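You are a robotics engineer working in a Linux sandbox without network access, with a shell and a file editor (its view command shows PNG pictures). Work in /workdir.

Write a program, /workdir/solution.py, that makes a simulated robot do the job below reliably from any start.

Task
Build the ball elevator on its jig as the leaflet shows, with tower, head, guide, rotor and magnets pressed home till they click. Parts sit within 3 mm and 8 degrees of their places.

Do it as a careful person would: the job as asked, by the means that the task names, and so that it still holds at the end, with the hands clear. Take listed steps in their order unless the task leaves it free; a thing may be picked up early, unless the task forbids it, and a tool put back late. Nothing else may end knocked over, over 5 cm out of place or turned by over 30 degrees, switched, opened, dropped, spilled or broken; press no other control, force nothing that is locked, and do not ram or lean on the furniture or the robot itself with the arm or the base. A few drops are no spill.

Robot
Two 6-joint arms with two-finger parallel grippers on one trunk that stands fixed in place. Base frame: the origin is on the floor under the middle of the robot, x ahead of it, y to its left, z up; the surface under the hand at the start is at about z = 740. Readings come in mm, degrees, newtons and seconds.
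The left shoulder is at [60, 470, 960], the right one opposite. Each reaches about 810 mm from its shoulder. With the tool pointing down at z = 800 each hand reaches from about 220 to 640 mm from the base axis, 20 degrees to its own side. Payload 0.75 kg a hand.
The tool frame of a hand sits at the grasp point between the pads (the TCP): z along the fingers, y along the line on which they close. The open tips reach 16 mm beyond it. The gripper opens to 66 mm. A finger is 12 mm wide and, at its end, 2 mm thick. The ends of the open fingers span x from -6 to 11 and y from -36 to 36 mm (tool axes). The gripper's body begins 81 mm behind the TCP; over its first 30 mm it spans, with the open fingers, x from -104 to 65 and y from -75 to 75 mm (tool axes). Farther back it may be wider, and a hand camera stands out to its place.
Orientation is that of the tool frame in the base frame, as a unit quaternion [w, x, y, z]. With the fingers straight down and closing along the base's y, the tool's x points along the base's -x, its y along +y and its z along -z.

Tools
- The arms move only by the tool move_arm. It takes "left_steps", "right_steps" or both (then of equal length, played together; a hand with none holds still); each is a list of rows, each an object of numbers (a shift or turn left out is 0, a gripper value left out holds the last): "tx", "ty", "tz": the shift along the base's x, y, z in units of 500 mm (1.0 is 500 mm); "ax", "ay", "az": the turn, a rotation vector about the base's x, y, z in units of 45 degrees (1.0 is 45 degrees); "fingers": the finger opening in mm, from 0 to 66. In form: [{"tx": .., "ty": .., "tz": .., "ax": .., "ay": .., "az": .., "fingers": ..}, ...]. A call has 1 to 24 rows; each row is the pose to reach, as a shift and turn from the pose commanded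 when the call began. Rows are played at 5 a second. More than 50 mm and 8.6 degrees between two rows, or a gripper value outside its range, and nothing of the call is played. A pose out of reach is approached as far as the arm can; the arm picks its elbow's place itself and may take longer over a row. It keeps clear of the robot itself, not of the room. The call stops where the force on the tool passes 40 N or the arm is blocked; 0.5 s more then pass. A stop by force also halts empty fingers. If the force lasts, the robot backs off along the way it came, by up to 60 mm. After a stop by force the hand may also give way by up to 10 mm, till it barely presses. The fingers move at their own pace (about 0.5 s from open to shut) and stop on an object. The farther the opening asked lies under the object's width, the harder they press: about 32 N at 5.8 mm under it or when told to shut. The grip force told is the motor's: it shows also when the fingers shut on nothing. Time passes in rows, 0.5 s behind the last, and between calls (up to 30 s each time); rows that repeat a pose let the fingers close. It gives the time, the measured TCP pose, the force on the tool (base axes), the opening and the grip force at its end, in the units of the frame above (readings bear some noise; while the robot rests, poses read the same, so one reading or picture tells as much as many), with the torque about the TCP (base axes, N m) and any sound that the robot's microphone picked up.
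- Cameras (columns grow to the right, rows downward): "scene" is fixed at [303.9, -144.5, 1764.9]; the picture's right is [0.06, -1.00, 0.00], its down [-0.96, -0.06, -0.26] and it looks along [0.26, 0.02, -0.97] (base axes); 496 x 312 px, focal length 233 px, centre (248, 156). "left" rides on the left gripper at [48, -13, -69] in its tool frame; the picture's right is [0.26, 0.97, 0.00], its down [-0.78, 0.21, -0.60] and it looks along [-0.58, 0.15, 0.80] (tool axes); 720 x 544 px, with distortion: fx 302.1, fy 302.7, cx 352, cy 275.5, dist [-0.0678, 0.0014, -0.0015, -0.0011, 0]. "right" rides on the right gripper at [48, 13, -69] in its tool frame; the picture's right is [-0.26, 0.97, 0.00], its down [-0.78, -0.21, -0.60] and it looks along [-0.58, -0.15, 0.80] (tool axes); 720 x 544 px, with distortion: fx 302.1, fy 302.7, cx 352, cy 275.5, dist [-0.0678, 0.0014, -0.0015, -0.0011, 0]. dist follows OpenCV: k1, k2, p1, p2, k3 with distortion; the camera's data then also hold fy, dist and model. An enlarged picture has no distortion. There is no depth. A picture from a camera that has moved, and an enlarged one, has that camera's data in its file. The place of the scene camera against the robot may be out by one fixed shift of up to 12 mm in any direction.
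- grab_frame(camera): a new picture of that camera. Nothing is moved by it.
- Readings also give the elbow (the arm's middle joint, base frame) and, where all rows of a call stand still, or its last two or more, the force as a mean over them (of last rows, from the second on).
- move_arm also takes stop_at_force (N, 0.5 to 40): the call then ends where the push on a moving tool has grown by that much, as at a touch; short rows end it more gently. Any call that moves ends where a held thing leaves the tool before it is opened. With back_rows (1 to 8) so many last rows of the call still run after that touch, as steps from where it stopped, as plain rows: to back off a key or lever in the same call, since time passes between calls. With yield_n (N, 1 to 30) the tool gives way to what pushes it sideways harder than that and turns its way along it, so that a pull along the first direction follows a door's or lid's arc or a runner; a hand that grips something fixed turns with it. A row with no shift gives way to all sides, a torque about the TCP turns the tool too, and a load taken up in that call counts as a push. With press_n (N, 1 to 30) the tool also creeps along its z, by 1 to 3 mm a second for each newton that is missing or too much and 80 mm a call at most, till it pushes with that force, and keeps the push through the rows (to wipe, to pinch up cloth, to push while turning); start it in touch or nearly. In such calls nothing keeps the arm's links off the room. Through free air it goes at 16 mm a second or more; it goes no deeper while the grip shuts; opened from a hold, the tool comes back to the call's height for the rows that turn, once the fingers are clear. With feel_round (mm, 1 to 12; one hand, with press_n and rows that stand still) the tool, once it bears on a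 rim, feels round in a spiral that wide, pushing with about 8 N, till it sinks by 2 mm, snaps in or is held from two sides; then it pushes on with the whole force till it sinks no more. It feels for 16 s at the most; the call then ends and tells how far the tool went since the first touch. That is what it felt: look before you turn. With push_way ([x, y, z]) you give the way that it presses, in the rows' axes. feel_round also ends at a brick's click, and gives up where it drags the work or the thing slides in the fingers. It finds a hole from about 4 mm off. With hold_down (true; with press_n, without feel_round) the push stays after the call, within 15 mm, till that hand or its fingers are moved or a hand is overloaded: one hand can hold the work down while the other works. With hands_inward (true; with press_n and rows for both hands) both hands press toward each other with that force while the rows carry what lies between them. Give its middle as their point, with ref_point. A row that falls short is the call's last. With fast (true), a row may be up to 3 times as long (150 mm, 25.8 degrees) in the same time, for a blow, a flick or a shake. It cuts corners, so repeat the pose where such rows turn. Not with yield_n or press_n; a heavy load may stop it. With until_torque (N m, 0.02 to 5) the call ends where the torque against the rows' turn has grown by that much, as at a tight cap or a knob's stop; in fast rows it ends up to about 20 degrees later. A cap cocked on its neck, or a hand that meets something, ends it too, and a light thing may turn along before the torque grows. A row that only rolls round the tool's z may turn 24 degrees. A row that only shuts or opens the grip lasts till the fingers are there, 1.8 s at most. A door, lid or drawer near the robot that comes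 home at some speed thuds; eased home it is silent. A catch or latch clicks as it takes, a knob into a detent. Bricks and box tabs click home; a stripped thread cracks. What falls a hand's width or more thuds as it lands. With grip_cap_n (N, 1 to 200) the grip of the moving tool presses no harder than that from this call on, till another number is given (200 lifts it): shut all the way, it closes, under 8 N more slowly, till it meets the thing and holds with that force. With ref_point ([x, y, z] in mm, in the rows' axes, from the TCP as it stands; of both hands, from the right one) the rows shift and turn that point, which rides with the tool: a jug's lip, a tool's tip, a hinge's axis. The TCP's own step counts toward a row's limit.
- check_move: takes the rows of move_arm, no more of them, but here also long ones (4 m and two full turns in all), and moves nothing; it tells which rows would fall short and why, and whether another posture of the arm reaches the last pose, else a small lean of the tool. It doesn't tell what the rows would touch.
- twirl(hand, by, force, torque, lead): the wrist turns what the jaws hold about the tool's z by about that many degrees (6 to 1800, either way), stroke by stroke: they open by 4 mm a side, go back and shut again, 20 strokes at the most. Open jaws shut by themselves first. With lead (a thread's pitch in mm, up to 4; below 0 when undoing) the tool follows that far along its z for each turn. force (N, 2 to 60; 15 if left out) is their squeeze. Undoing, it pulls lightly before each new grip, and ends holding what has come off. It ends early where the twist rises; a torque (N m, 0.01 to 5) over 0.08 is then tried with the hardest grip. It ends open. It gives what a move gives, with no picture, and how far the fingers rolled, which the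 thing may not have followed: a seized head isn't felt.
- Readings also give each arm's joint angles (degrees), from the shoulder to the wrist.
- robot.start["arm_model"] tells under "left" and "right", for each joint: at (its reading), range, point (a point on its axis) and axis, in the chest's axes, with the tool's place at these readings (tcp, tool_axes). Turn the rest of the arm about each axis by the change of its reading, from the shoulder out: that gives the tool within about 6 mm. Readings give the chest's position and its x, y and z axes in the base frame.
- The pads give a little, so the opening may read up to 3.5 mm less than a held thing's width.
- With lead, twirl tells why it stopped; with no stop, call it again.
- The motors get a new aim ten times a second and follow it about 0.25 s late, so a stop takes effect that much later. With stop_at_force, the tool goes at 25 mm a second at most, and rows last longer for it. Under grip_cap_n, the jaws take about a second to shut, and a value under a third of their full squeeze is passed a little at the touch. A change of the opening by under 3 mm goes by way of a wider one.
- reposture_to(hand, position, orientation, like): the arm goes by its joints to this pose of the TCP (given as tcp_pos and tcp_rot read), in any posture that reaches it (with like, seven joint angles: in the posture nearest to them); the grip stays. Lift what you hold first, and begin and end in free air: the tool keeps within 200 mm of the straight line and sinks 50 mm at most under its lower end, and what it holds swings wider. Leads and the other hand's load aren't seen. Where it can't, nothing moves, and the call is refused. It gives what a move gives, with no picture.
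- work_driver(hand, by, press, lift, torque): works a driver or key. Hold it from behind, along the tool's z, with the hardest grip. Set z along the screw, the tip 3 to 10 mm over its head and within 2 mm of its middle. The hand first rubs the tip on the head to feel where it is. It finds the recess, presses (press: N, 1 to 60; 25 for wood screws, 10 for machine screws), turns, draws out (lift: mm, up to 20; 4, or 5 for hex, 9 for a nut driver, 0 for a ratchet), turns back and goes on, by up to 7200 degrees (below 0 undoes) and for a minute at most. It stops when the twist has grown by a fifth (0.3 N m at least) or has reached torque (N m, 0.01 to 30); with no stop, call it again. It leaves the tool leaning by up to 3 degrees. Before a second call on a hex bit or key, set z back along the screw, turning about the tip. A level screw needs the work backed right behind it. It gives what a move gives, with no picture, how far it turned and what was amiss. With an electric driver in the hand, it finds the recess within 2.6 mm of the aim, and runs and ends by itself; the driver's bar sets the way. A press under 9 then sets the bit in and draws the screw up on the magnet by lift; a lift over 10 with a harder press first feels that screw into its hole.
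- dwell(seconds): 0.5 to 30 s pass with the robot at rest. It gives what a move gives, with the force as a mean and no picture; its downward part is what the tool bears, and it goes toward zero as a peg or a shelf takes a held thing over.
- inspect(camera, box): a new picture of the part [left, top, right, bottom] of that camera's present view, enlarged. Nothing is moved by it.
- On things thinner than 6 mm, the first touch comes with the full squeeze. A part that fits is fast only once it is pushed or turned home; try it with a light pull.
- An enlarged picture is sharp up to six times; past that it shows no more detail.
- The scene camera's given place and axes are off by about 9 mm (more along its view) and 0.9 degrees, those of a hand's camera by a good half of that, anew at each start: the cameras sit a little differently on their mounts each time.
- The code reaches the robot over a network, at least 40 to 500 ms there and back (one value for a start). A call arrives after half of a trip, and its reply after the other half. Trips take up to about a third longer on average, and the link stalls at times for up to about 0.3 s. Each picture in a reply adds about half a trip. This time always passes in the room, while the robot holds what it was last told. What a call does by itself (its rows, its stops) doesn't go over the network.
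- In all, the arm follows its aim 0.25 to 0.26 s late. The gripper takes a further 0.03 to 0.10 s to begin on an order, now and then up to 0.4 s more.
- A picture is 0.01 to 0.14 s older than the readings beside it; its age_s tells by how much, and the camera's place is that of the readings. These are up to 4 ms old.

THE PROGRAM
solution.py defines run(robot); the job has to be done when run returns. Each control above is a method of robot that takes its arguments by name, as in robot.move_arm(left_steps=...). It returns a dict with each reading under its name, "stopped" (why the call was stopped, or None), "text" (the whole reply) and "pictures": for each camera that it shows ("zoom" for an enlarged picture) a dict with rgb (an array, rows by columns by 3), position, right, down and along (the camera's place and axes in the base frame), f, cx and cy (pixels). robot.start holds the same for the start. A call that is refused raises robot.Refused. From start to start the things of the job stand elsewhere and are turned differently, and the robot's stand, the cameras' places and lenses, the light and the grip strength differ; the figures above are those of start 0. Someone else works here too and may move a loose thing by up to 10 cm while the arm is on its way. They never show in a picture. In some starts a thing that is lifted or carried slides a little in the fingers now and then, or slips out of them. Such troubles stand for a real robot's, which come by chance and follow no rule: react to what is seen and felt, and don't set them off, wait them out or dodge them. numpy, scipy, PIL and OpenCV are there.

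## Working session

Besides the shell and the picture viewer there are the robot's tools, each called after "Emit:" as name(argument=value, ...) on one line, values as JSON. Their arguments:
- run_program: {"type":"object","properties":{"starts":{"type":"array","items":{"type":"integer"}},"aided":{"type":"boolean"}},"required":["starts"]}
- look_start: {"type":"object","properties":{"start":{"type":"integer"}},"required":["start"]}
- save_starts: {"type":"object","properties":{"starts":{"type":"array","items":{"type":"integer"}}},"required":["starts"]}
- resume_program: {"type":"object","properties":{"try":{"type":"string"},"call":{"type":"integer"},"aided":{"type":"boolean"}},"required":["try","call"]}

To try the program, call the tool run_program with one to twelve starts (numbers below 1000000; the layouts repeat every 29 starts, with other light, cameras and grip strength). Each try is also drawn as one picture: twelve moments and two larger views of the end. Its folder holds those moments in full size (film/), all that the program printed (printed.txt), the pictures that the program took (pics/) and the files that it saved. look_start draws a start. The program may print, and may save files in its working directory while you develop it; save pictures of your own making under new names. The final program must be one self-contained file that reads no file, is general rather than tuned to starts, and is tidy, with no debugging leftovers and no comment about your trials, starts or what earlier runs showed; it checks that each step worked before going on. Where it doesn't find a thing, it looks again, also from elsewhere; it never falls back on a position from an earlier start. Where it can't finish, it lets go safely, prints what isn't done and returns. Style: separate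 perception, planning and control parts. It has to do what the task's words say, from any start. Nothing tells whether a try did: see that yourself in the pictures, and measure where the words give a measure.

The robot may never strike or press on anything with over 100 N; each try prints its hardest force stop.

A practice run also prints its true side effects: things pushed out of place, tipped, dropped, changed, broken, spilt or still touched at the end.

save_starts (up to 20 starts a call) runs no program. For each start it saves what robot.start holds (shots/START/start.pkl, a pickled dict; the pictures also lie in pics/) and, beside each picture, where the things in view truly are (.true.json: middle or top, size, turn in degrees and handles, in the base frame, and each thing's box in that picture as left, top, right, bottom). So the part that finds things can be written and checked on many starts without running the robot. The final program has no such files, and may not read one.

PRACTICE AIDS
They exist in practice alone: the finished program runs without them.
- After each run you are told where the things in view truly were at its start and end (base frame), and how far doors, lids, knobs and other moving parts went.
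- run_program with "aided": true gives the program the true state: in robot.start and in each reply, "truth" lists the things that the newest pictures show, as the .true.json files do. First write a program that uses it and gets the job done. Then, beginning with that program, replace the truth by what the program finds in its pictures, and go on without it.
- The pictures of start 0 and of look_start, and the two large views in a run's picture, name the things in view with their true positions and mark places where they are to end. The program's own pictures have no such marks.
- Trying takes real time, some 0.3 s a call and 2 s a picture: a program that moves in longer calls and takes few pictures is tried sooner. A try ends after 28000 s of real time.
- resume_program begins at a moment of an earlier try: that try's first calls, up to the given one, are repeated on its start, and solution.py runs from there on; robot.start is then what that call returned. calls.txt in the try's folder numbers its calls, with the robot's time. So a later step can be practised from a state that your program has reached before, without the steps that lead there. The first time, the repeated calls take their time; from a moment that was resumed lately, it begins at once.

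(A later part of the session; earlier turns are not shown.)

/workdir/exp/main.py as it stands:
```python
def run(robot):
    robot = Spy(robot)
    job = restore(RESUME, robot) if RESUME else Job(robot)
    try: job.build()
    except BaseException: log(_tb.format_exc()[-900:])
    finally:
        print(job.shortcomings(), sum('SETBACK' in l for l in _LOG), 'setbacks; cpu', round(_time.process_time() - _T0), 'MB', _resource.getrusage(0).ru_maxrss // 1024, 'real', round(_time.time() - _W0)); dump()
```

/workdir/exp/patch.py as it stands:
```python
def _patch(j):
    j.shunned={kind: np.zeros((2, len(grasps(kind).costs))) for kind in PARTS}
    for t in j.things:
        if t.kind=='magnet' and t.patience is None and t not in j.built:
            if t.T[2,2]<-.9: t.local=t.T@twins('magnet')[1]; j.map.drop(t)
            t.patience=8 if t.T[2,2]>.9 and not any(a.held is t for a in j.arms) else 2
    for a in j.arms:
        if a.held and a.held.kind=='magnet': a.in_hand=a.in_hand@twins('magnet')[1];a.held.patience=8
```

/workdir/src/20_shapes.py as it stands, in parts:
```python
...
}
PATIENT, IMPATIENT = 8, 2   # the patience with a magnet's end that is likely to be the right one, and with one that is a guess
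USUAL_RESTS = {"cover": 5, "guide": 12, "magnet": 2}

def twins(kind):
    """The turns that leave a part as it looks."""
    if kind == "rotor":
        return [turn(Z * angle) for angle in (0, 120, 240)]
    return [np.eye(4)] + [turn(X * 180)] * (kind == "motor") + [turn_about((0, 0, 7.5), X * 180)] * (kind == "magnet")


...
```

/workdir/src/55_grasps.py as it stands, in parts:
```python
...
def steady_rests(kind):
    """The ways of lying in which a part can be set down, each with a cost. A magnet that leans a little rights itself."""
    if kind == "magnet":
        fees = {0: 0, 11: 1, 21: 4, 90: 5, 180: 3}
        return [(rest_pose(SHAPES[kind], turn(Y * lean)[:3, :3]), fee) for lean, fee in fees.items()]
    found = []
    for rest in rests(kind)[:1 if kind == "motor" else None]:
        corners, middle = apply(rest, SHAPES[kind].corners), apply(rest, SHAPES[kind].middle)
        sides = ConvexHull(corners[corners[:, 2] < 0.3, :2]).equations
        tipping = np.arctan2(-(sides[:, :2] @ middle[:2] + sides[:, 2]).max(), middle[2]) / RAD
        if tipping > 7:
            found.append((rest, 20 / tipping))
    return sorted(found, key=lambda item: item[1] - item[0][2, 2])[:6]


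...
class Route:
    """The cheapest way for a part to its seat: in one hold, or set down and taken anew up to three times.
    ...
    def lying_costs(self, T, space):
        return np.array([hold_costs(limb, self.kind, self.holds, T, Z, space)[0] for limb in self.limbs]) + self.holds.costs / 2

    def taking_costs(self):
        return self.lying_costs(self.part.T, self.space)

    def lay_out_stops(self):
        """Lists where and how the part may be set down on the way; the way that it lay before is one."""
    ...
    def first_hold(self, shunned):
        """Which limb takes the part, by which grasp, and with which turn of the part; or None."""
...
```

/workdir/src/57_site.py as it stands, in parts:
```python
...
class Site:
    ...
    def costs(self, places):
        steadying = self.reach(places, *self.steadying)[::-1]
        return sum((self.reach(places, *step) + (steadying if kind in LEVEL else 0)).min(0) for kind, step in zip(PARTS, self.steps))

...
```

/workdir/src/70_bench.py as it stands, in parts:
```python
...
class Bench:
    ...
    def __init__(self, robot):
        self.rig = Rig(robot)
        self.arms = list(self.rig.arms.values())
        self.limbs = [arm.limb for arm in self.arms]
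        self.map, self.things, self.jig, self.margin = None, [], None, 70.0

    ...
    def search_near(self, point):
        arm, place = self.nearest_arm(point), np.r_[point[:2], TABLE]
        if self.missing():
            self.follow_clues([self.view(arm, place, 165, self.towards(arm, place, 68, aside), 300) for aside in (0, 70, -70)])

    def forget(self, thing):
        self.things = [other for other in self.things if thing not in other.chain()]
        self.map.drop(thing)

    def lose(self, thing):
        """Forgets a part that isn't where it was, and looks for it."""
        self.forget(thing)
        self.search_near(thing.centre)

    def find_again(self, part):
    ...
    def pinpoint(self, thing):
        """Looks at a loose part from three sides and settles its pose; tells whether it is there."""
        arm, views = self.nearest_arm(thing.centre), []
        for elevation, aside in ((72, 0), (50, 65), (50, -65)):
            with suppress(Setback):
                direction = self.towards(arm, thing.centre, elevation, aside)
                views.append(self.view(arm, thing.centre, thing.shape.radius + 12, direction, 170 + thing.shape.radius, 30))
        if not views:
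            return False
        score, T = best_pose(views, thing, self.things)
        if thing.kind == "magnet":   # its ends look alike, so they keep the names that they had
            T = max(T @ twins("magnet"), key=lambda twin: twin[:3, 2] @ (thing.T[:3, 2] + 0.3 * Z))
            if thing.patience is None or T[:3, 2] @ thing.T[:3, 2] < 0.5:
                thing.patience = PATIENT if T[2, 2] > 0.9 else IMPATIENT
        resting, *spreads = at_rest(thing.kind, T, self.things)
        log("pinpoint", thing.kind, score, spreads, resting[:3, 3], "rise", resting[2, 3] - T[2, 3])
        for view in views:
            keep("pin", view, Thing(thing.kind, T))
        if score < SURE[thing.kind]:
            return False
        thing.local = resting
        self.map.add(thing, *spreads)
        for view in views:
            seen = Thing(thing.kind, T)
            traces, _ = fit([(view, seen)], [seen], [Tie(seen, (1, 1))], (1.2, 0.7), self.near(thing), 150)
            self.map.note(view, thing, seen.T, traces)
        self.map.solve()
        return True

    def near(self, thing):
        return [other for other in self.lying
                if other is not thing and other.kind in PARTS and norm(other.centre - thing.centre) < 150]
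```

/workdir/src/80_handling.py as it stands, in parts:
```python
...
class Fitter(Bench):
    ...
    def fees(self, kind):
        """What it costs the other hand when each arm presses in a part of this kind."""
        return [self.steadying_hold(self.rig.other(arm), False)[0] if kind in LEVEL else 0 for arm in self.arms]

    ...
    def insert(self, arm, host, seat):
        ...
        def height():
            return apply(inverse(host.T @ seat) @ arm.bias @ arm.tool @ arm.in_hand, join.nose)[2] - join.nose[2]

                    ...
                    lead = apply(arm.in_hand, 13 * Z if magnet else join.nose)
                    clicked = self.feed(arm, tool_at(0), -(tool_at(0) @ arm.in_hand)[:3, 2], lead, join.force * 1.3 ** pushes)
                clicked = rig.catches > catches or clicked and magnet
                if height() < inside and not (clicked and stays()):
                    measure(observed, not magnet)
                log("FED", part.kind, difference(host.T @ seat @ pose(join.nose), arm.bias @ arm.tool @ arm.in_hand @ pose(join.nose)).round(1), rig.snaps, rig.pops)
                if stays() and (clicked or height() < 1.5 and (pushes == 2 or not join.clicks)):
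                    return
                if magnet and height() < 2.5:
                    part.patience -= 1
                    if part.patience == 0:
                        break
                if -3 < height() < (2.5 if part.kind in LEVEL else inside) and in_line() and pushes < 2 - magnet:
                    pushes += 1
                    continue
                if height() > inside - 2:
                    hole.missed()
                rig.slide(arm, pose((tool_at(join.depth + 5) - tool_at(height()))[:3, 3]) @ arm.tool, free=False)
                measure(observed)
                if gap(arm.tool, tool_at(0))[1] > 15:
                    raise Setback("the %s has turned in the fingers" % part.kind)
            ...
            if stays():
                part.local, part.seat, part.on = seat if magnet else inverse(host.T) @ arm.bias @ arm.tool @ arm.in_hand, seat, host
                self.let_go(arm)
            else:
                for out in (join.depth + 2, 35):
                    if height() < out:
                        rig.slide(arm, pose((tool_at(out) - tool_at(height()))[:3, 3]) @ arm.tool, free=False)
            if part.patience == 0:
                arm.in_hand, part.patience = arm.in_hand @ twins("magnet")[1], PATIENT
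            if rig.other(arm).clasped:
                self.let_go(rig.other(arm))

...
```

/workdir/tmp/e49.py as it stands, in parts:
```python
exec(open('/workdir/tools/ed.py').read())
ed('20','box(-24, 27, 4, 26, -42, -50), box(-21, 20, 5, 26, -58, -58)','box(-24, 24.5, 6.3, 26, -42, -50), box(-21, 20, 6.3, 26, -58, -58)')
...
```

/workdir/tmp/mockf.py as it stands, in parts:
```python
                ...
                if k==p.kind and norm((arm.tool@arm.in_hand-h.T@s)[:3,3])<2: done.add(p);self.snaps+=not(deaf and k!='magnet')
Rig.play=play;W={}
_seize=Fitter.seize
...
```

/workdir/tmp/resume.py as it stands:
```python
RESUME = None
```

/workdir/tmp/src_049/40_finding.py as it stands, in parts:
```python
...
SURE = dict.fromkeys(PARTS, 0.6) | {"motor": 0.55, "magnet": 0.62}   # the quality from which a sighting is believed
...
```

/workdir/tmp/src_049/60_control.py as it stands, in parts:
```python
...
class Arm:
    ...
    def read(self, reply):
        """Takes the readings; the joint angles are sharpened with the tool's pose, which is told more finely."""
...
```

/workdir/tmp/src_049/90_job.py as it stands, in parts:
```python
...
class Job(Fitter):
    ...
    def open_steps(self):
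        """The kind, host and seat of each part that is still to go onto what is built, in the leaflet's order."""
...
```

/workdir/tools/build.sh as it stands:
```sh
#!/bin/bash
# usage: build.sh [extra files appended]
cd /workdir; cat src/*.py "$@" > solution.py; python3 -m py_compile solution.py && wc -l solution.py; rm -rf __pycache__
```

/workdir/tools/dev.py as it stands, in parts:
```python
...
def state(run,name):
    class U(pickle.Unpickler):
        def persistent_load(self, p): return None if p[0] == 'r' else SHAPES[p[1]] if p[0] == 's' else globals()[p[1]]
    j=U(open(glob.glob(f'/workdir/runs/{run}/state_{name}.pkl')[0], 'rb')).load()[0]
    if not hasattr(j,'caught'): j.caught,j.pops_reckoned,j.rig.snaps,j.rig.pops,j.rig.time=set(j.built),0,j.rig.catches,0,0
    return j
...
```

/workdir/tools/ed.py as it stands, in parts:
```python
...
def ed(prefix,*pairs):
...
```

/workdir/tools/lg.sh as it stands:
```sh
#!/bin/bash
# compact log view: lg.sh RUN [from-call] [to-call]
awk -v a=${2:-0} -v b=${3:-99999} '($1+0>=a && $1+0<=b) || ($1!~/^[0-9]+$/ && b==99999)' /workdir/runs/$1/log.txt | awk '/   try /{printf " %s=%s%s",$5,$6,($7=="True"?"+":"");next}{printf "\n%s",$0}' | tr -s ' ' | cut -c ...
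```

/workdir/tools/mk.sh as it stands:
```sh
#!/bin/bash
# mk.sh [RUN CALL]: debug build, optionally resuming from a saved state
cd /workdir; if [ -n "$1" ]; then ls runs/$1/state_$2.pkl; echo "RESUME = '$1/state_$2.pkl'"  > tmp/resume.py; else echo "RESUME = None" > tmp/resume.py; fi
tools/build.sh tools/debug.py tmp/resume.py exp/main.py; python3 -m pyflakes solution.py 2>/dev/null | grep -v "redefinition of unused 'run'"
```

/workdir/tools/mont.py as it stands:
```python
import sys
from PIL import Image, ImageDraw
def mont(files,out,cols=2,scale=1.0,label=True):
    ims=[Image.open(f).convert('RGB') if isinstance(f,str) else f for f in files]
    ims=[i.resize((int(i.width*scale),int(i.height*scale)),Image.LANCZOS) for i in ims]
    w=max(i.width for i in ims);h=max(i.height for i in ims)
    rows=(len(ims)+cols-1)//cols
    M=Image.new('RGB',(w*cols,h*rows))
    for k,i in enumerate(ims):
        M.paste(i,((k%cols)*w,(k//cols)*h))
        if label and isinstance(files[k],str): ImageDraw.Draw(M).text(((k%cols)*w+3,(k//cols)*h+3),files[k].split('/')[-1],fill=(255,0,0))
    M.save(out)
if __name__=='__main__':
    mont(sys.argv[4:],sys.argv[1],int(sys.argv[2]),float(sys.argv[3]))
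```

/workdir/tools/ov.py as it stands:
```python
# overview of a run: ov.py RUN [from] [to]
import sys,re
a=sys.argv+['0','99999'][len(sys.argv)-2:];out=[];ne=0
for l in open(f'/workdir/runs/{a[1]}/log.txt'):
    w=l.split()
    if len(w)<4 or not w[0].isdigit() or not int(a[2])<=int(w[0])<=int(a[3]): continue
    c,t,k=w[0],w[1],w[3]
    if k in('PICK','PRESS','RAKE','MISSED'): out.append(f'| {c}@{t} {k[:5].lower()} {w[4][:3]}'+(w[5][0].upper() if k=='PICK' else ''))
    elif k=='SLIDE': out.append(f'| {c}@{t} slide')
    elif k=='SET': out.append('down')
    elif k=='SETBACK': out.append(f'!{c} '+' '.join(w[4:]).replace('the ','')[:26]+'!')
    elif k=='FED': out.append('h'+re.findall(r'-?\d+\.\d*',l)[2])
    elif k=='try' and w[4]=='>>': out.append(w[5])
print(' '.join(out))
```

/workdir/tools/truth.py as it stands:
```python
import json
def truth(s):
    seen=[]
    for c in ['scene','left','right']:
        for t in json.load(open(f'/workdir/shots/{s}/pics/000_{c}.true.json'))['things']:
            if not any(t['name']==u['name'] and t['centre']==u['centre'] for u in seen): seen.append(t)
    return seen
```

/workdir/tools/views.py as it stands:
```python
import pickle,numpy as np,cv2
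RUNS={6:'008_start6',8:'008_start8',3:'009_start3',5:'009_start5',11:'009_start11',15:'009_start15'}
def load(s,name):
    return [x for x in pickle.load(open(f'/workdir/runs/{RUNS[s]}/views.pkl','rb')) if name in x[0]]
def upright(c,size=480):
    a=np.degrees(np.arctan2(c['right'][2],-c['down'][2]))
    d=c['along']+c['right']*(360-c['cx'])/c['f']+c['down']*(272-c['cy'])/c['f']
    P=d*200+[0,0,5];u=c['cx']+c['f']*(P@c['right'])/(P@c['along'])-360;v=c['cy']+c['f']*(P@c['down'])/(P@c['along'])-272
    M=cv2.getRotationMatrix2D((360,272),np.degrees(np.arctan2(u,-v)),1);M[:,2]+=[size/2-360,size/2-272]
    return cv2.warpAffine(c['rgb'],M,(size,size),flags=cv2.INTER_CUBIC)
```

```bash
cd /workdir; export OMP_NUM_THREADS=1; sed -i 's/Rig.play=play;W={}/Rig.play=play;W={a:a.opening for a in j.arms}/' tmp/mockf.py tools/mock.py;  (timeout 200 python3 tmp/mockf.py 049_start67 1093 2>&1 | grep -v audit | cut -c1-150 | head -30) & (timeout 200 python3 tmp/mockf.py 049_start98 1032 2>&1 | grep -v audit | cut -c1-150| head -20 > tmp/o.txt); wait; echo; cat tmp/o.txt
```

```text
4 SET DOWN [288.74   0.05 755.16]
18 PICK magnet left [-0.94  0.    0.34] [0. 1. 0.] 10
26 SET DOWN [371.25 218.5  749.03]
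40 PICK magnet left [ 0.77  0.   -0.64] [0. 1. 0.] 10
48 SET DOWN [375. 225. 744.]
62 PICK magnet left [-0.5   0.   -0.87] [0. 1. 0.] 10
73 STEADY tower 1.40 [-0.87  0.   -0.5 ] [ 0.  0. 36.]
86 FED magnet [-0.   0.   1.2  0.   0.  -0. ] 5 0
92 PICK magnet left [-0.17  0.   -0.98] [0. 1. 0.] 10
103 STEADY tower 1.40 [-0.87  0.   -0.5 ] [ 0.  0. 36.]
116 FED magnet [-0.   0.   1.2  0.   0.  -0. ] 6 0
122 PICK magnet left [ 0.34  0.   -0.94] [0. 1. 0.] 10
133 STEADY tower 1.40 [-0.87  0.   -0.5 ] [ 0.  0. 36.]
146 FED magnet [ 0.  -0.   1.2 -0.  -0.  -0. ] 7 0
[]

4 SET DOWN [286.13  -0.   755.48]
18 PICK magnet left [-0.87  0.    0.5 ] [0. 1. 0.] 10
26 SET DOWN [371.25 218.5  749.03]
40 PICK magnet left [ 0.77  0.   -0.64] [0. 1. 0.] 10
48 SET DOWN [375. 225. 744.]
62 PICK magnet left [-0.17  0.   -0.98] [0. 1. 0.] 10
73 STEADY tower 1.41 [-0.87  0.   -0.5 ] [ 0.  0. 36.]
86 FED magnet [-0.   0.   1.2  0.   0.   0. ] 7 0
[]
```

```bash
cd /workdir; cp exp/main.py exp/main_plain.py; (cat exp/patch.py; sed 's/^    try: job.build()/    if RESUME: _patch(job)\n    try: job.build()/' exp/main_plain.py) > exp/main.py; tools/mk.sh 049_start67 1093; cp exp/main_plain.py exp/main.py; tail -8 solution.py | cut -c1-100
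```

```text
runs/049_start67/state_1093.pkl
3324 solution.py
def run(robot):
    robot = Spy(robot)
    job = restore(RESUME, robot) if RESUME else Job(robot)
    if RESUME: _patch(job)
    try: job.build()
    except BaseException: log(_tb.format_exc()[-900:])
    finally:
        print(job.shortcomings(), sum('SETBACK' in l for l in _LOG), 'setbacks; cpu', round(_time.pr
```

Emit:
resume_program(try="049_start67", call=1093)

```text
start 67: the program ran to its end; ended at 2701 s after 663 calls; force stops 0; side effects: tall magnet2 is still touched; picture: runs/050_start67/film.png
truly, at the start (base frame, mm): elevator jig middle [527.0, 19.0, 747.0], turned -164.0 degrees; elevator foot middle [588.0, -385.0, 747.0], turned 77.0 degrees; motor cover middle [546.0, -93.0, 745.0], turned -103.0 degrees; gear motor middle [487.0, -237.0, 752.0], turned -31.0 degrees; elevator tower middle [438.0, -379.0, 776.0], turned 63.0 degrees; chute head middle [364.0, -275.0, 776.0], turned 22.0 degrees; curved ball guide middle [677.0, 301.0, 753.0], turned 75.0 degrees; three-armed rotor middle [459.0, 263.0, 755.0], turned 83.0 degrees; rod magnet middle [550.0, 150.0, 747.0], turned 116.0 degrees; rod magnet middle [411.0, 101.0, 745.0], turned 5.0 degrees; rod magnet middle [366.0, -8.0, 747.0], turned 116.0 degrees; elevator parts tray middle [435.0, -240.0, 749.0], turned -90.0 degrees; rotor parts tray middle [435.0, 230.0, 746.0], turned -90.0 degrees
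truly, at the end (base frame, mm): elevator jig middle [459.0, -18.0, 747.0], turned -91.0 degrees; elevator foot middle [463.0, -28.0, 760.0], turned -80.0 degrees; gear motor middle [340.0, -34.0, 772.0], turned 146.0 degrees; elevator tower middle [363.0, -64.0, 765.0], turned -126.0 degrees; chute head middle [316.0, -24.0, 769.0], turned -125.0 degrees; curved ball guide middle [295.0, 6.0, 779.0], turned -125.0 degrees; three-armed rotor middle [362.0, -24.0, 785.0], turned 146.0 degrees; rod magnet middle [390.0, -45.0, 782.0], turned 155.0 degrees; rod magnet middle [343.0, 432.0, 1081.0], turned -83.0 degrees; rod magnet middle [321.0, -25.0, 820.0], turned 126.0 degrees; elevator parts tray middle [435.0, -240.0, 749.0], turned -90.0 degrees; rotor parts tray middle [435.0, 247.0, 746.0], turned -91.0 degrees
Starting a step over: the magnet didn't go in
Starting a step over: the cover can't be found
['1 foot not in', '1 tower not in', '1 cover not in', '1 motor not in', '1 head not in', '1 guide not in', '1 rotor not in', '3 magnet not in'] 2 setbacks; cpu 115 MB 278 real 2102
```

```bash
cd /workdir; python3 tools/ov.py 050_start67 | fold -w 220; grep -n "audit\|SETBACK\|SNAP\|POP\|THUD\|FED\|PICK\|SET DOWN\|pinpoint mag\|jig at\|STEADY\|PRESS" runs/050_start67/log.txt | cut -d: -f2- | tr -s ' ' | cut -c1-200 | head -70
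```

```text
down | 1126@1707 press hea | 1156@1749 rake mag | 1202@1824 pick magL SNAP h-1.4 | 1262@1908 pick magL SNAP h-0.3 | 1332@2006 pick magL h-0.1 POP h0.3 h1.1 h0.7 h1.3 POP !1472 magnet didn't go in! !1655 cover can't be fo
und!
1105 1672 3 jig at [458.73 -22.46] -91.51
1109 1680 5 audit 4 rot 98 z1.2 1.2/1 mot -1 z-1.5 1.5/10 gui 96 z-0.3 0.5/1 foo 89 z-0.1 0.4/1 cov 92 z-0.1 0.2/1 tow 78 z0.2 0.2/1 hea 80 z2.0 2.2/9
1110 1680 6 SET DOWN [375. 225. 759.]
1126 1707 8 pinpoint magnet 0.85 [0.2, 0.15] [375.38 225.08 759. ] rise -0.95
1126 1707 8 PRESS head [1.33 1.23]
1156 1749 10 audit 4 rot 93 z0.2 0.2/1 mot -1 z-0.1 0.2/2 gui 92 z-0.3 0.6/1 foo 84 z0.3 0.4/1 cov 88 z0.1 0.4/2 tow 69 z0.1 0.2/1 hea 69 z0.4 0.4/1
1181 1791 15 pinpoint magnet 0.40 [1.5, 20.0] [516.54 324.31 746.33] rise 4.26
1193 1809 18 pinpoint magnet 0.41 [0.2, 0.15] [517.86 284.25 749.03] rise 0.99
1202 1824 19 pinpoint magnet 0.86 [0.2, 0.15] [403.14 179.03 744. ] rise -0.74
1202 1824 20 PICK magnet left [-0.5 0. -0.87] [0. 1. 0.] 10
1226 1857 22 STEADY tower 1.42 [-0.87 0. -0.5 ] [ 0. 0. 36.]
1251 1889 24 try >> SNAP
1252 1890 24 FED magnet [-0.8 -0.6 -1.4 -0.1 0.3 0.5] 5 0
1262 1908 25 audit 5 rot 97 z-0.0 0.1/1 mot -1 z-0.1 0.2/2 gui 82 z-0.3 0.6/1 foo 85 z0.0 0.3/1 cov 93 z-0.0 0.4/2 mag 43 z0.0 0.0/0 tow 71 z0.1 0.2/1 hea 78 z0.6 0.6/1
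1262 1908 26 PICK magnet left [ 0.34 0. -0.94] [0. 1. 0.] 10
1287 1944 28 STEADY tower 1.41 [-0.87 0. -0.5 ] [ 0. 0. 36.]
1322 1988 30 try >> SNAP
1322 1988 30 FED magnet [ 1.3 0.1 -0.3 0.1 -0.2 -0.2] 6 0
1332 2006 31 audit 6 rot 97 z0.7 0.7/1 mot -1 z-0.2 0.2/3 gui 83 z-0.3 0.6/1 foo 82 z0.0 0.1/1 cov 93 z0.0 0.3/2 mag 74 z0.0 0.0/0 tow 67 z0.2 0.3/1 mag -1 z0.0 0.0/0 hea 75 z0.6 0.6/1
1332 2006 33 PICK magnet left [-0.17 0. -0.98] [0. 1. 0.] 10
1357 2047 35 STEADY tower 1.41 [-0.87 0. -0.5 ] [ 0. 0. 36.]
1393 2096 37 FED magnet [ 0.3 0.3 -0.1 -0.3 -0.5 -0.8] 6 0
1401 2105 37 try >> POP
1403 2105 37 FED magnet [ 0.4 0. 0.3 -1.4 -1.2 -1.6] 6 1
1431 2137 39 FED magnet [ 0.4 -0.3 1.1 -2. -0.8 -0.5] 6 1
1443 2149 39 FED magnet [ 0.4 -0.3 0.7 -2.1 -2.1 -0.6] 6 1
1467 2173 40 FED magnet [ 0.4 -0.2 1.3 -1.5 -1.6 -1.2] 6 1
1471 2179 40 try >> POP
1472 2181 40 SETBACK the magnet didn't go in
1484 2208 42 jig at [458.5 -22.44] -91.41
1488 2216 43 audit 4 rot 10 z1.6 1.7/2 mot -1 z-2.6 2.7/4 gui 39 z-1.2 2.4/9 foo 82 z-0.3 0.5/1 cov 17 z-1.2 2.0/1 mag 69 z0.0 0.0/0 tow 54 z0.3 0.8/1 mag 18 z0.0 0.0/0 hea 35 z0.7 1.2/4
1495 2232 45 audit 4 rot 14 z0.7 0.7/1 mot -1 z-3.7 3.7/1 gui 40 z-2.1 2.1/8 foo 84 z-0.2 0.5/1 cov 12 z-0.5 1.3/3 mag 90 z0.0 0.0/0 tow 53 z0.6 0.7/2 mag 46 z0.0 0.0/0 hea 24 z0.6 0.6/4
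1655 2512 78 SETBACK the cover can't be found
1666 2533 79 jig at [458.51 -22.95] 88.56
1670 2542 80 audit 4 rot 2 z-0.4 0.4/2 mot 24 z-3.8 4.4/1 foo 21 z-0.9 1.4/0 mag 15 z0.0 0.0/0 tow 9 z1.0 1.1/0 mag 5 z0.0 0.0/0
1678 2564 82 audit 4 rot 2 z-0.9 1.2/2 mot 31 z-1.3 3.7/2 foo 17 z-2.2 2.4/2 mag 29 z0.0 0.0/0 tow 10 z2.3 2.4/1 mag 28 z0.0 0.0/0
1697 2596 89 pinpoint magnet 0.33 [5.0, 20.0] [336.1 -26.56 757.72] rise 0.05
```

View /workdir/runs/050_start67/film.png

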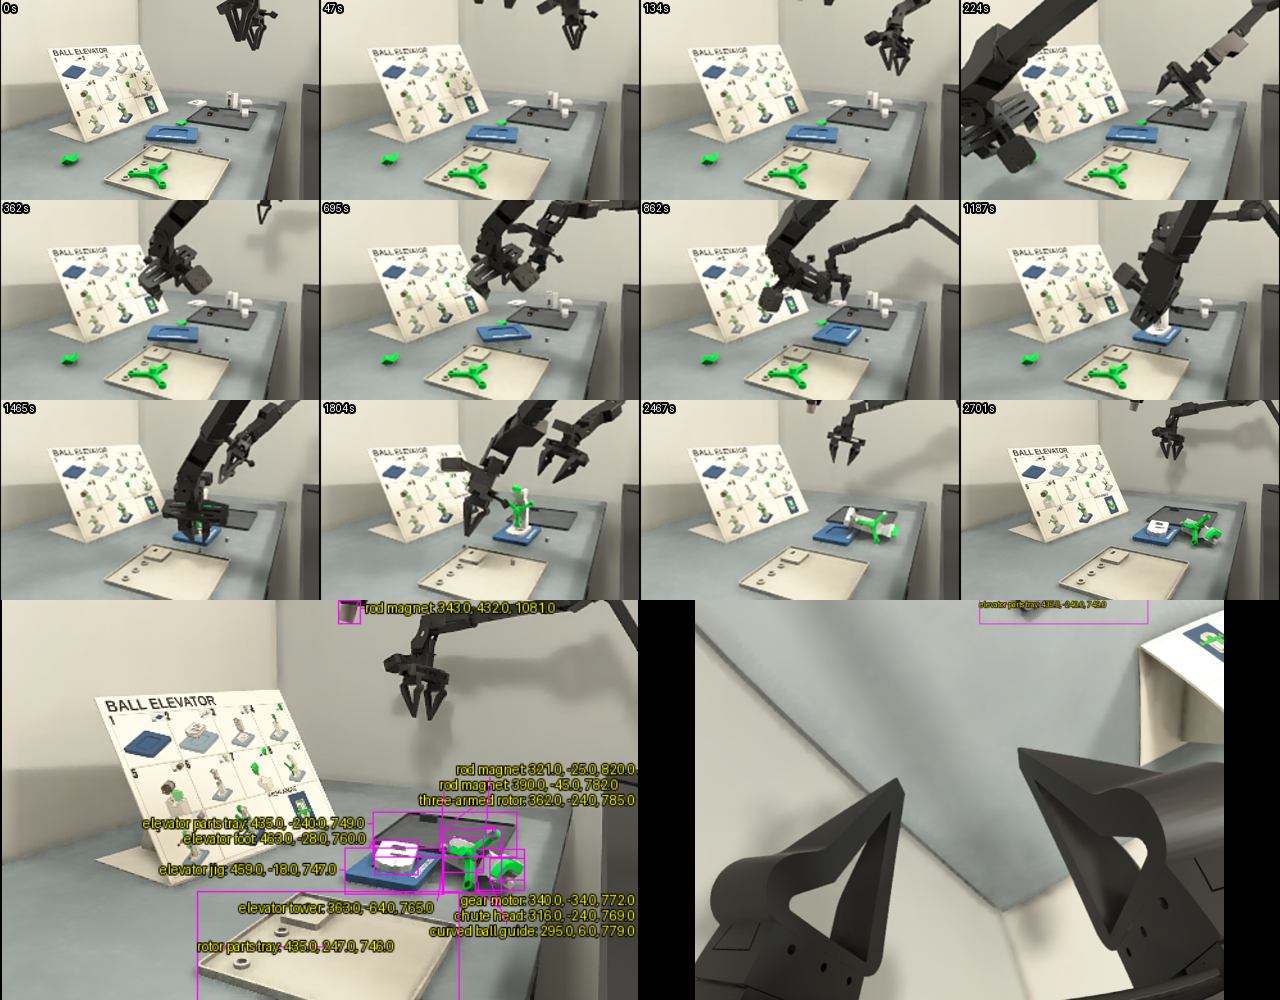

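```bash
cd /workdir; export OMP_NUM_THREADS=1; cat > tmp/fl.py <<'E'
exec(open('/workdir/tools/dev.py').read())
def log(*a): pass
j=state('050_start67',1156)
k,h,s=j.open_steps()[0]
p=[t for t in j.things if t.kind=='magnet'][0];print(p.T[:3].round(1))
r=Route(j.limbs,p,j.lying,h,s,j.fees(k));r.lay_out_stops()
H=r.holds
def nm(i): return "%s%d"%('TBE'[0 if H.costs[i]==0 else 1 if H.costs[i]==3 else 2], round(np.degrees(np.arctan2(H.tools[i][0,2],-H.tools[i][2,2]*(1 if H.costs[i]!=3 else -1)))))
def sh(c): return ' | '.join(' '.join(nm(i) for i in np.where(np.isfinite(x))[0]) for x in c)
print('take',sh(r.taking_costs()))
for i,T in enumerate(r.stops):
    if abs(T[1,3]-220)<30 and (abs(T[2,2])<.1 or abs(T[2,2])>.999): print(T[:3,3].round(),T[:3,2].round(2),sh(r.lying_costs(T,r.space)))
print(r.spots)
E
timeout 100 python3 tmp/fl.py; W=400 tools/lg.sh 050_start67 1372 1475 | cut -c1-400
```

```text
[[  0.5   0.9  -0.  375.3]
 [  0.9  -0.5   0.  225.1]
 [ -0.   -0.   -1.  759.2]]
take B-50 B-40 B-30 B-20 B-10 B0 B10 B20 B30 B40 | 
[375. 225. 744.] [0. 0. 1.] T0 T-10 T-20 T-30 T-40 T50 T40 T30 T20 T10 | 
[368. 225. 749.] [1. 0. 0.] T-50 T-60 T-70 T-80 T-90 T-100 T-110 T-120 T130 T120 T110 T100 T90 T80 T70 T60 T50 B-130 B-120 B-110 B-100 B-90 B-80 B-70 B50 B60 B70 B80 B90 B100 B110 B120 B130 E90 E90 | 
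[369. 221. 749.] [0.87 0.5  0.  ] T-50 T-60 T-70 T-80 T-90 T-100 T-110 T-120 T-130 T130 T120 T110 T100 T90 T80 T70 T60 T50 B-130 B-120 B-110 B-100 B-90 B-80 B-70 B-60 B50 B60 B70 B80 B90 B100 B110 B120 B130 E90 E90 | 
[371. 219. 749.] [0.5  0.87 0.  ] T-50 T-60 T-70 T-80 T-90 T-100 T-110 T-120 T-130 T130 T120 T110 T100 T90 T80 T70 T60 T50 B-130 B-120 B-110 B-100 B-90 B-80 B-70 B-60 B-50 B50 B60 B70 B80 B90 B100 B110 B120 B130 E90 | 
[375. 218. 749.] [0. 1. 0.] T-50 T-60 T-70 T-80 T-90 T-100 T-110 T-120 T-130 T130 T120 T110 T100 T90 T80 T70 T60 T50 B-130 B-120 B-110 B-100 B-90 B-80 B-70 B-60 B-50 B50 B60 B70 B80 B90 B100 B110 B120 B130 E90 E90 | 
[379. 219. 749.] [-0.5   0.87  0.  ] T-50 T-60 T-70 T-80 T-90 T-100 T-110 T-120 T-130 T120 T110 T100 T90 T80 T70 T60 T50 B-130 B-120 B-110 B-100 B-90 B-80 B-70 B-60 B-50 B60 B70 B80 B90 B100 B110 B120 B130 E90 E90 | 
[381. 221. 749.] [-0.87  0.5   0.  ] T-70 T-80 T-90 T-100 T-110 T-120 T-130 T90 B-110 B-100 B-90 B-80 B-70 B-60 B-50 B90 B110 B130 E90 E90 | 
[382. 225. 749.] [-1.  0.  0.] T-50 T-60 T-70 T-80 T-90 T-100 T-110 T-120 T-130 T130 T120 T110 T100 T90 T80 T70 B-130 B-120 B-110 B-100 B-90 B-80 B-70 B-60 B-50 B50 B60 B70 B80 B90 B100 B110 B120 E90 E90 | 
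[381. 229. 749.] [-0.87 -0.5   0.  ] T-50 T-60 T-70 T-80 T-90 T-100 T-110 T-120 T-130 T130 T120 T110 T100 T90 T80 T70 T60 B-130 B-120 B-110 B-100 B-90 B-80 B-70 B-60 B-50 B50 B60 B70 B80 B90 B100 B110 B120 B130 E90 E90 | 
[379. 231. 749.] [-0.5  -0.87  0.  ] T-50 T-60 T-70 T-80 T-90 T-100 T-110 T-120 T-130 T130 T120 T110 T100 T90 T80 T70 T60 T50 B-130 B-120 B-110 B-100 B-90 B-80 B-70 B-60 B-50 B50 B60 B70 B80 B90 B100 B110 B120 B130 E90 | 
[375. 232. 749.] [-0. -1.  0.] T-50 T-60 T-70 T-80 T-90 T-100 T-110 T-120 T-130 T130 T120 T110 T100 T90 T80 T70 T60 T50 B-130 B-120 B-110 B-100 B-90 B-80 B-70 B-60 B-50 B50 B60 B70 B80 B90 B100 B110 B120 B130 E90 E90 | 
[371. 231. 749.] [ 0.5  -0.87  0.  ] T-60 T-70 T-80 T-90 T-100 T-110 T-120 T-130 T130 T120 T110 T100 T90 T80 T70 T60 T50 B-120 B-110 B-100 B-90 B-80 B-70 B-60 B-50 B50 B60 B70 B80 B90 B100 B110 B120 B130 E90 E90 | 
[369. 229. 749.] [ 0.87 -0.5   0.  ] T-90 T-110 T-130 T110 T100 T90 T80 T70 T60 T50 B-90 B70 B80 B90 B100 B110 B120 B130 E90 E90 | 
[375. 225. 759.] [ 0.  0. -1.] B-50 B-40 B-30 B-20 B-10 B0 B10 B20 B30 B40 | 
[[ 285.    0.  740.]
 [ 360.   45.  740.]
 [ 375. -225.  744.]
 [ 375.  225.  744.]]

1372 2074 36 gripped tower 41.20 42 [ 0.22 0.49 -0.64 -0.05 0.11 0.1 ]
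1375 2075 36 line up 0.82 [-0.8 -0.3 -0.5] t=.3,.6,-.5 t=.1,.4,-.0 e=.0,-.1,-.6 e=-.3,-.7,-2.0 0N=3.8/0.5/0.1 0N=3.0/0.5/0.1 0N=1.8/0.3/0.1 0N=0.8/0.8/0.2 0N=-0.1/0.3/0.2 0N=-1.2/0.3/0.2 0N=-2.0/0.4/0.2 0N=-2.2/0.5/0.3 2N=-2.9/0.5/0.3 2N=-3.2/0.6/0.3 3N=-3.3/1.3/0.8
1393 2096 37 line up 0.84 [-0. 0.7 -1.1] 
1393 2096 37 FED magnet [ 0.3 0.3 -0.1 -0.3 -0.5 -0.8] 6 0 0N=-0.8/0.1/0.0 0N=-1.5/0.4/0.0 0N=-1.5/0.3/0.1 2N=-2.5/0.6/0.0 2N=-2.7/0.5/0.1 4N=-3.7/1.0/0.1 4N=-3.8/1.2/0.3 >>=POP
1403 2105 37 line up 0.88 [ 0. 0.2 -0.6] 
1403 2105 37 FED magnet [ 0.4 0. 0.3 -1.4 -1.2 -1.6] 6 1 q=94
1405 2107 37 hold magnet 8.40 [ 0.1 -0. -0.2 0.1 0.2 0. ]
1407 2107 38 line up 0.82 [ 0.4 0.3 -1.9] t=.1,.7,-.1 t=1.3,.5,-1.3 t=-1.0,.0,.6 t=-1.5,.2,.7 t=-1.0,-.2,.0 e=1.0,-.9,-.1 e=.5,-1.0,-1.9 0N=3.9/0.9/0.1 0N=3.0/0.6/0.1 0N=1.9/0.7/0.1 0N=0.9/0.9/0.1 0N=-0.1/0.8/0.1 0N=-1.1/0.3/0.1 0N=-1.9/0.5/0.1 0N=-2.0/0.5/0.2 2N=-3.4/0.7/0.3 2N=-4.0/0.7/0.4 2N=-4.1/1.0/0.5 3N=-4.5/1.1/0.5 3N=-4.7/1.3/0.6
1431 2137 39 line up 0.82 [-0.2 2.4 -3.1] ma0=22
1431 2137 39 FED magnet [ 0.4 -0.3 1.1 -2. -0.8 -0.5] 6 1 0N=0.5/0.3/0.0 0N=-0.3/0.3/0.0 0N=-1.2/0.7/0.0 0N=-1.8/0.7/0.1 0N=-2.0/0.7/0.1 2N=-3.0/0.6/0.0 2N=-3.0/0.7/0.1 4N=-4.0/1.0/0.0 4N=-4.2/1.2/0.1
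1443 2149 39 line up 0.80 [ 0.3 3.9 -3.8] ma0=30
1443 2149 39 FED magnet [ 0.4 -0.3 0.7 -2.1 -2.1 -0.6] 6 1 q=93
1445 2151 39 hold magnet 8.40 [ 0.1 -0. -0.1 -0.1 0.1 -0. ]
1447 2151 40 line up 0.82 [ 0.8 4. -4.9] t=.1,-.1,-.1 e=-.1,-.9,-.6 e=-.6,-.8,-2.1 0N=3.9/0.3/0.1 0N=2.9/0.5/0.1 0N=2.1/0.3/0.1 0N=1.1/0.8/0.1 0N=0.4/0.2/0.1 0N=-0.6/0.7/0.1 0N=-1.3/0.3/0.1 0N=-2.1/0.4/0.1 0N=-2.4/0.5/0.1 2N=-4.2/0.9/0.2 2N=-4.6/1.1/0.3 3N=-5.0/1.3/0.3 3N=-5.3/1.9/0.5
1467 2173 40 line up 0.83 [ 0.1 5.4 -4.6] 
1467 2173 40 FED magnet [ 0.4 -0.2 1.3 -1.5 -1.6 -1.2] 6 1 >>=POP
1472 2181 40 SETBACK the magnet didn't go in
1472 2181 40 SAVED 1472 jig=0.98/0.65
```

```bash
cd /workdir; export OMP_NUM_THREADS=1; head -9 tmp/fl.py > tmp/fl2.py; cat >> tmp/fl2.py <<'E'
print('seat',sh(r.at_seat))
print(r.first_hold(j.shunned['magnet']), r.checked)
for i in r.checked: print(r.stops[i][:3,3].round(),r.stops[i][:3,2].round(2),sh(r.at_stops[i]))
print([ (t.kind,t.T[:3,3].round()) for t in j.things if t.kind=='magnet'])
E
timeout 100 python3 tmp/fl2.py | cut -c1-250; W=200 tools/lg.sh 050_start67 1156 1203
```

```text
[[  0.5   0.9  -0.  375.3]
 [  0.9  -0.5   0.  225.1]
 [ -0.   -0.   -1.  759.2]]
seat T-30 T-40 T-50 T-60 T70 T60 T50 | 
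None {np.int64(0)}
[285.   0. 740.] [0. 0. 1.] T0 T-10 T-20 T-30 T-40 T50 T40 T30 T20 T10 | T0 T-10 T-20 T-30 T-40 T50 T40 T30 T20 T10
[('magnet', array([375., 225., 759.])), ('magnet', array([551., 145., 740.])), ('magnet', array([367., -12., 740.]))]

1156 1749 10 audit 4 rot 93 z0.2 0.2/1 mot -1 z-0.1 0.2/2 gui 92 z-0.3 0.6/1 foo 84 z0.3 0.4/1 cov 88 z0.1 0.4/2 tow 69 z0.1 0.2/1 hea 69 z0.4 0.4/1
1156 1749 10 SAVED 1156
1156 1749 12 RAKE magnet [365.68 241.83 761.66] [397.18 187.27 761.66] t=.0,-.0,-.1
1169 1776 13 clue [334. 348. 752.] 0.59 magnet=0.35+
1172 1778 13 clue [510. 328. 752.] 0.56 magnet=0.55+
1181 1791 15 poses magnet [0.4 0.37 0.37 0.37 0.37]
1181 1791 15 pinpoint magnet 0.40 [1.5, 20.0] [516.54 324.31 746.33] rise 4.26
1181 1791 15 clue [334. 140. 752.] 0.55 magnet=0.36+
1184 1797 16 clue [510. 284. 752.] 0.52 magnet=0.55+
1193 1809 18 poses magnet [0.41 0.41 0.4 0.39 0.38]
1193 1809 18 pinpoint magnet 0.41 [0.2, 0.15] [517.86 284.25 749.03] rise 0.99
1193 1809 18 clue [402. 180. 752.] 0.50 magnet=0.57+
1202 1824 19 poses magnet [0.86 0.85 0.4 0.4 0.39]
1202 1824 19 pinpoint magnet 0.86 [0.2, 0.15] [403.14 179.03 744. ] rise -0.74
1202 1824 19 SAVED 1202
1202 1824 20 route magnet 4.56 1.65 2.91 best [1.46 inf] [2.91 inf]
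1202 1824 20 PICK magnet left [-0.5 0. -0.87] [0. 1. 0.] 10
```

```bash
cd /workdir; export OMP_NUM_THREADS=1; python3 - <<'E'
exec(open('/workdir/tools/ed.py').read())
ed('55', '''fees = {0: 0, 11: 1, 21: 4, 90: 5, 180: 3}''', '''fees = {0: 0, 11: 1, 21: 4, 90: 5, 105: 5.5, 125: 8, 180: 6}''',
'''A magnet that leans a little rights itself."""''', '''A leaning magnet tips upright or flat."""''')
ed('20', '''PATIENT, IMPATIENT = 8, 2   # the patience with a magnet's end that is likely to be the right one, and with one that is a guess
''', '''PATIENCE = {"standing": 8, "lying": 1, "turned": 4}   # the tries that a magnet's end is given, by how it came to be chosen
''')
ed('70', ('''        if thing.kind == "magnet":   # its ends''', '''        resting, *spreads'''), '''        if thing.kind == "magnet" and score >= SURE[thing.kind]:
            T = self.name_ends(thing, T)
''',
'''    def near(self, thing):''', '''    def name_ends(self, magnet, T):
        """A magnet's ends look alike: gives its new pose such that they keep their names, also if it was lost meanwhile."""
        former = self.strays.pop() if magnet.patience is None and self.strays else magnet
        T = max(T @ twins("magnet"), key=lambda twin: twin[:3, 2] @ (former.T[:3, 2] + 0.3 * Z))
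        known = former.patience and T[:3, 2] @ former.T[:3, 2] > 0.5
        magnet.patience = former.patience if known else PATIENCE["standing" if T[2, 2] > 0.9 else "lying"]
        return T

    def near(self, thing):''',
'''        self.forget(thing)
        self.search_near(thing.centre)''', '''        self.forget(thing)
        self.strays += [thing] * (thing.kind == "magnet")
        self.search_near(thing.centre)''',
'''self.map, self.things, self.jig, self.margin = None, [], None, 70.0''', '''self.map, self.things, self.strays, self.jig, self.margin = None, [], [], None, 70.0''')
ed('80', '''                if magnet and height() < 2.5:
                    part.patience -= 1
                    if part.patience == 0:
                        break
''', '''                if magnet:
                    part.patience -= int(height() < 2.5)
                    if part.patience == 0 or rig.catches < catches:
                        break
''', 'twins("magnet")[1], PATIENT', 'twins("magnet")[1], PATIENCE["turned"]')
E
grep -n "name_ends" -B3 -A4 src/70_bench.py | head -14
sed -i 's/^def _patch(j):/def _patch(j):\n    j.strays=[]/; s/a.held.patience=8/a.held.patience=4/' exp/patch.py
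(timeout 200 python3 tmp/mockf.py 049_start67 1093 2>&1 | grep -v audit | cut -c1-150 | head -9) & (timeout 200 python3 tmp/mockf.py 049_start98 1032 2>&1 | grep -v audit | cut -c1-150| head -9 > tmp/o.txt); wait; echo; cat tmp/o.txt; timeout 100 python3 tmp/fl2.py | cut -c1-100 | sed -n 5,6p;  grep "SLIDE\|jig at" runs/049_start67/log.txt | head -22 | tr -s ' ' | cut -c1-100; sed -n 45,104p src/57_site.py; grep -n "def haul" -A22 src/60_control.py
```

```text
262-            return False
263-        score, T = best_pose(views, thing, self.things)
264-        if thing.kind == "magnet" and score >= SURE[thing.kind]:
265:            T = self.name_ends(thing, T)
266-        resting, *spreads = at_rest(thing.kind, T, self.things)
267-        log("pinpoint", thing.kind, score, spreads, resting[:3, 3], "rise", resting[2, 3] - T[2, 3])
268-        for view in views:
269-            keep("pin", view, Thing(thing.kind, T))
--
278-        self.map.solve()
279-        return True
280-
281:    def name_ends(self, magnet, T):
282-        """A magnet's ends look alike: gives its new pose such that they keep their names, also if it was lost meanwhile."""
4 SET DOWN [368.73 221.38 752.56]
18 PICK magnet left [ 0.94  0.   -0.34] [0. 1. 0.] 10
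26 SET DOWN [374.28 223.76 744.83]
40 PICK magnet left [-0.5   0.   -0.87] [0. 1. 0.] 10
51 STEADY tower 1.40 [-0.87  0.   -0.5 ] [ 0.  0. 36.]
64 FED magnet [-0.   0.   1.2  0.   0.  -0. ] 5 0
70 PICK magnet left [-0.17  0.   -0.98] [0. 1. 0.] 10
81 STEADY tower 1.40 [-0.87  0.   -0.5 ] [ 0.  0. 36.]
94 FED magnet [-0.   0.   1.2  0.   0.  -0. ] 6 0

4 SET DOWN [369.68 221.93 756.32]
18 PICK magnet left [0.94 0.   0.34] [0. 1. 0.] 10
26 SET DOWN [371.25 218.5  749.03]
40 PICK magnet left [ 0.77  0.   -0.64] [0. 1. 0.] 10
48 SET DOWN [375. 225. 744.]
62 PICK magnet left [-0.17  0.   -0.98] [0. 1. 0.] 10
73 STEADY tower 1.41 [-0.87  0.   -0.5 ] [ 0.  0. 36.]
86 FED magnet [-0.   0.   1.2  0.   0.   0. ] 7 0
[]
(np.int64(0), np.int64(49), array([[-0.97,  0.26,  0.  ,  0.  ],
       [-0.26, -0.97,  0.  ,  0.  ],
 174 314 40 SLIDE JIG right [460. -5.] -94.52 21
 205 371 41 jig at [524.71 11.15] -162.52
 205 371 44 SLIDE JIG right [460. -20.] -92.52 21
 236 420 45 jig at [518.97 4.5 ] -157.20
 236 420 47 SLIDE JIG right [460. -20.] -87.20 21
 266 465 48 jig at [513.99 0.03] -152.04
 266 465 51 SLIDE JIG right [460. -20.] -92.04 21
 297 512 52 jig at [511.18 -2.12] -149.08
 297 512 54 SLIDE JIG right [460. -35.] -89.08 21
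 327 556 55 jig at [506.32 -6.41] -144.69
 327 556 57 SLIDE JIG right [460. -20.] -94.69 21
 356 601 58 jig at [505.05 -7.17] -143.38
 356 601 60 SLIDE JIG right [460. -20.] -93.38 21
 387 648 61 jig at [503.81 -8.25] -141.91
 387 648 64 SLIDE JIG right [460. -20.] -91.91 21
 417 692 65 jig at [503.09 -8.49] -141.32
 417 692 67 SLIDE JIG right [460. -35.] -91.32 21
 446 735 68 jig at [503. -8.96] -141.22
 446 735 70 SLIDE JIG right [460. -35.] -91.22 21
 478 783 71 jig at [499.34 -11.87] -137.83
 478 783 74 SLIDE JIG right [460. -20.] -87.83 21
 523 853 75 jig at [458.49 -22.22] -91.63
        self.steadying = clear_grasps(limbs[0], things[2], things[:2] + things[3:], False)

    def reach(self, places, tools, costs):
        """For each limb and place, the cost of the best of these tool poses that keeps off the robot's platform."""
        stations = (on_table(places) @ pose(-MIDDLE))[:, None, None] @ np.stack([tools, tools @ shift(z=-STAND_OFF)], 1)
        rooms = np.array([limb.room(limb.posture(stations)).min(-1) for limb in self.limbs])
        doubtful = (rooms > 2).any(0) & (apply_each(stations[:, :, 1], -200 * Z)[..., 0] < 280)
        body = placed(BODY_BALLS, stations[doubtful].reshape(-1, 4, 4)).reshape(-1, 2 * len(BODY_BALLS), 4)
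        rooms[:, doubtful] *= (box_distance(body[..., :3], *PLATFORM) - 1.3 * body[..., 3]).min(1) > 15
        return np.where(rooms > 2, costs + 12 / (np.abs(rooms) + 1), np.inf).min(-1)

    def costs(self, places):
        steadying = self.reach(places, *self.steadying)[::-1]
        return sum((self.reach(places, *step) + (steadying if kind in LEVEL else 0)).min(0) for kind, step in zip(PARTS, self.steps))

    def way(self, jig, things):
        """The jig's poses on the way to the best place, and the loose parts in that way; none if it may stay."""
        here = np.r_[jig.T[:2, 3], turn_of(jig.T)[2]]
        table = next(thing for thing in things if thing.kind == "table")
        walls = np.vstack([apply(thing.T, oblong_edges(110, 110, 12)[0]) for thing in things if "tray" in thing.kind]
                          + [apply(table.T, [(-385, y, 0) for y in range(-300, 400, 20)])])
        parts = [thing for thing in things if thing.kind in PARTS]
        goals = np.array(list(itertools.product(range(280, 501, 20), range(-200, 141, 15), here[2] + np.arange(-140, 141, 10))))
        goals = goals[jig_gaps(goals, walls) > 6]
        prices = 3 + norm(goals[:, :2] - here[:2], axis=1) / 90 + np.abs(goals[:, 2] - here[2]) / 50
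        prices += np.concatenate([self.costs(batch) for batch in np.array_split(goals, 40)])
        best = self.costs(here[None])[0], [], []
        shares = np.linspace(0, 1, 21)[:, None]
        for index in np.argsort(prices)[:400]:
            for powers in ((1, 1, 1), (1, 1, 3), (3, 3, 1)):
                if prices[index] < best[0]:
                    path = here + (goals[index] - here) * shares ** powers
                    gaps = jig_gaps(path, walls)
                    blockers = [part for part in parts if self.blocks(jig_gaps(path, apply(part.T, part.shape.skin)))]
                    total = prices[index] + 3 * len(blockers) + 0.1 * max(powers) + 0.5 * max(0, min(gaps[0], 8) - gaps.min())
                    if total < best[0] and gaps.min() > min(gaps[0], 0) - 4:
                        best = total, on_table(path), blockers
        return best[1:]

    @staticmethod
    def blocks(gaps):
        return gaps[-1] < 14 or gaps.min() < min(8, gaps[0] - 1)


def jig_hold(limbs, path, space):
    """The limb and grasp that take the jig best along these poses, and how many of them they manage."""
    holds, options = grasps("jig"), []
    for (side, limb), index in itertools.product(enumerate(limbs), range(len(holds.costs))):
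        tools = path @ holds.tools[index]
        costs, postures = reach_costs(limb, tools, Z)
        good = np.isfinite(costs) & np.r_[True, np.abs(np.diff(postures[:, 0], axis=0)).max(1) < 40]
        if good[0]:
            balls = hand_balls(limb, holds.widths[index] + 14)
            good &= space.clearance(limb, postures[:, 0], balls, 5) > 4
            count = np.argmin(np.r_[good, False])
            if count > 2:
                options.append((costs[:count].max() + holds.costs[index] + 8 * (1 + tools[0, 2, 2]) - count / 4, side, index, count))
    if not options:
        raise Setback("the jig can't be reached")
    return min(options, key=first)[1:]
198:    def haul(self, arm, tools):
199-        """Takes the tool through these poses against a steady drag, leaning into it as far as it lags."""
200-        lead, opening = np.zeros(6), arm.opening
201-        for tool in list(tools) + [tools[-1]] * 2:
202-            goal = arm.limb.posture(tool)
203-            self.play({arm: np.linspace(arm.aim, arm.moving_aim(goal, np.sign(goal - arm.q)) + lead, 4)[1:]})
204-            lead = np.clip(lead + 0.5 * (goal - arm.q), -4, 4)
205-            distance, angle = gap(arm.tool, tool)
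206-            log("   try h", "%.0f/%.0f/%.0f/%.0fN" % (distance, angle, arm.opening, norm(arm.force)))
207-            if distance > 25 or angle > 12 or not -3 < arm.opening - opening < 7:
208-                break
209-        self.relax(arm)
210-
211-    def settle(self, arm, tool, way, tolerances, frame, tries):
212-        """Runs up to a pose till a frame that rides on the tool is within these six tolerances, or something is in the way."""
213-        short = 0.0
214-        for count in range(tries):
215-            self.run_up(arm, tool, way, count == 0)
216-            miss = difference(tool @ frame, arm.tool @ frame)
217-            log("   try t", str(miss[:3].round(1).tolist()).replace(" ", "").replace("0.", ".")[1:-1])
218-            before, short = short, ((tool - arm.tool) @ frame)[:3, 3] @ way
219-            if norm(miss / tolerances) < 1 + 0.1 * count or min(before, short) > 1.8 and short > 0.7 * before:
220-                break
```

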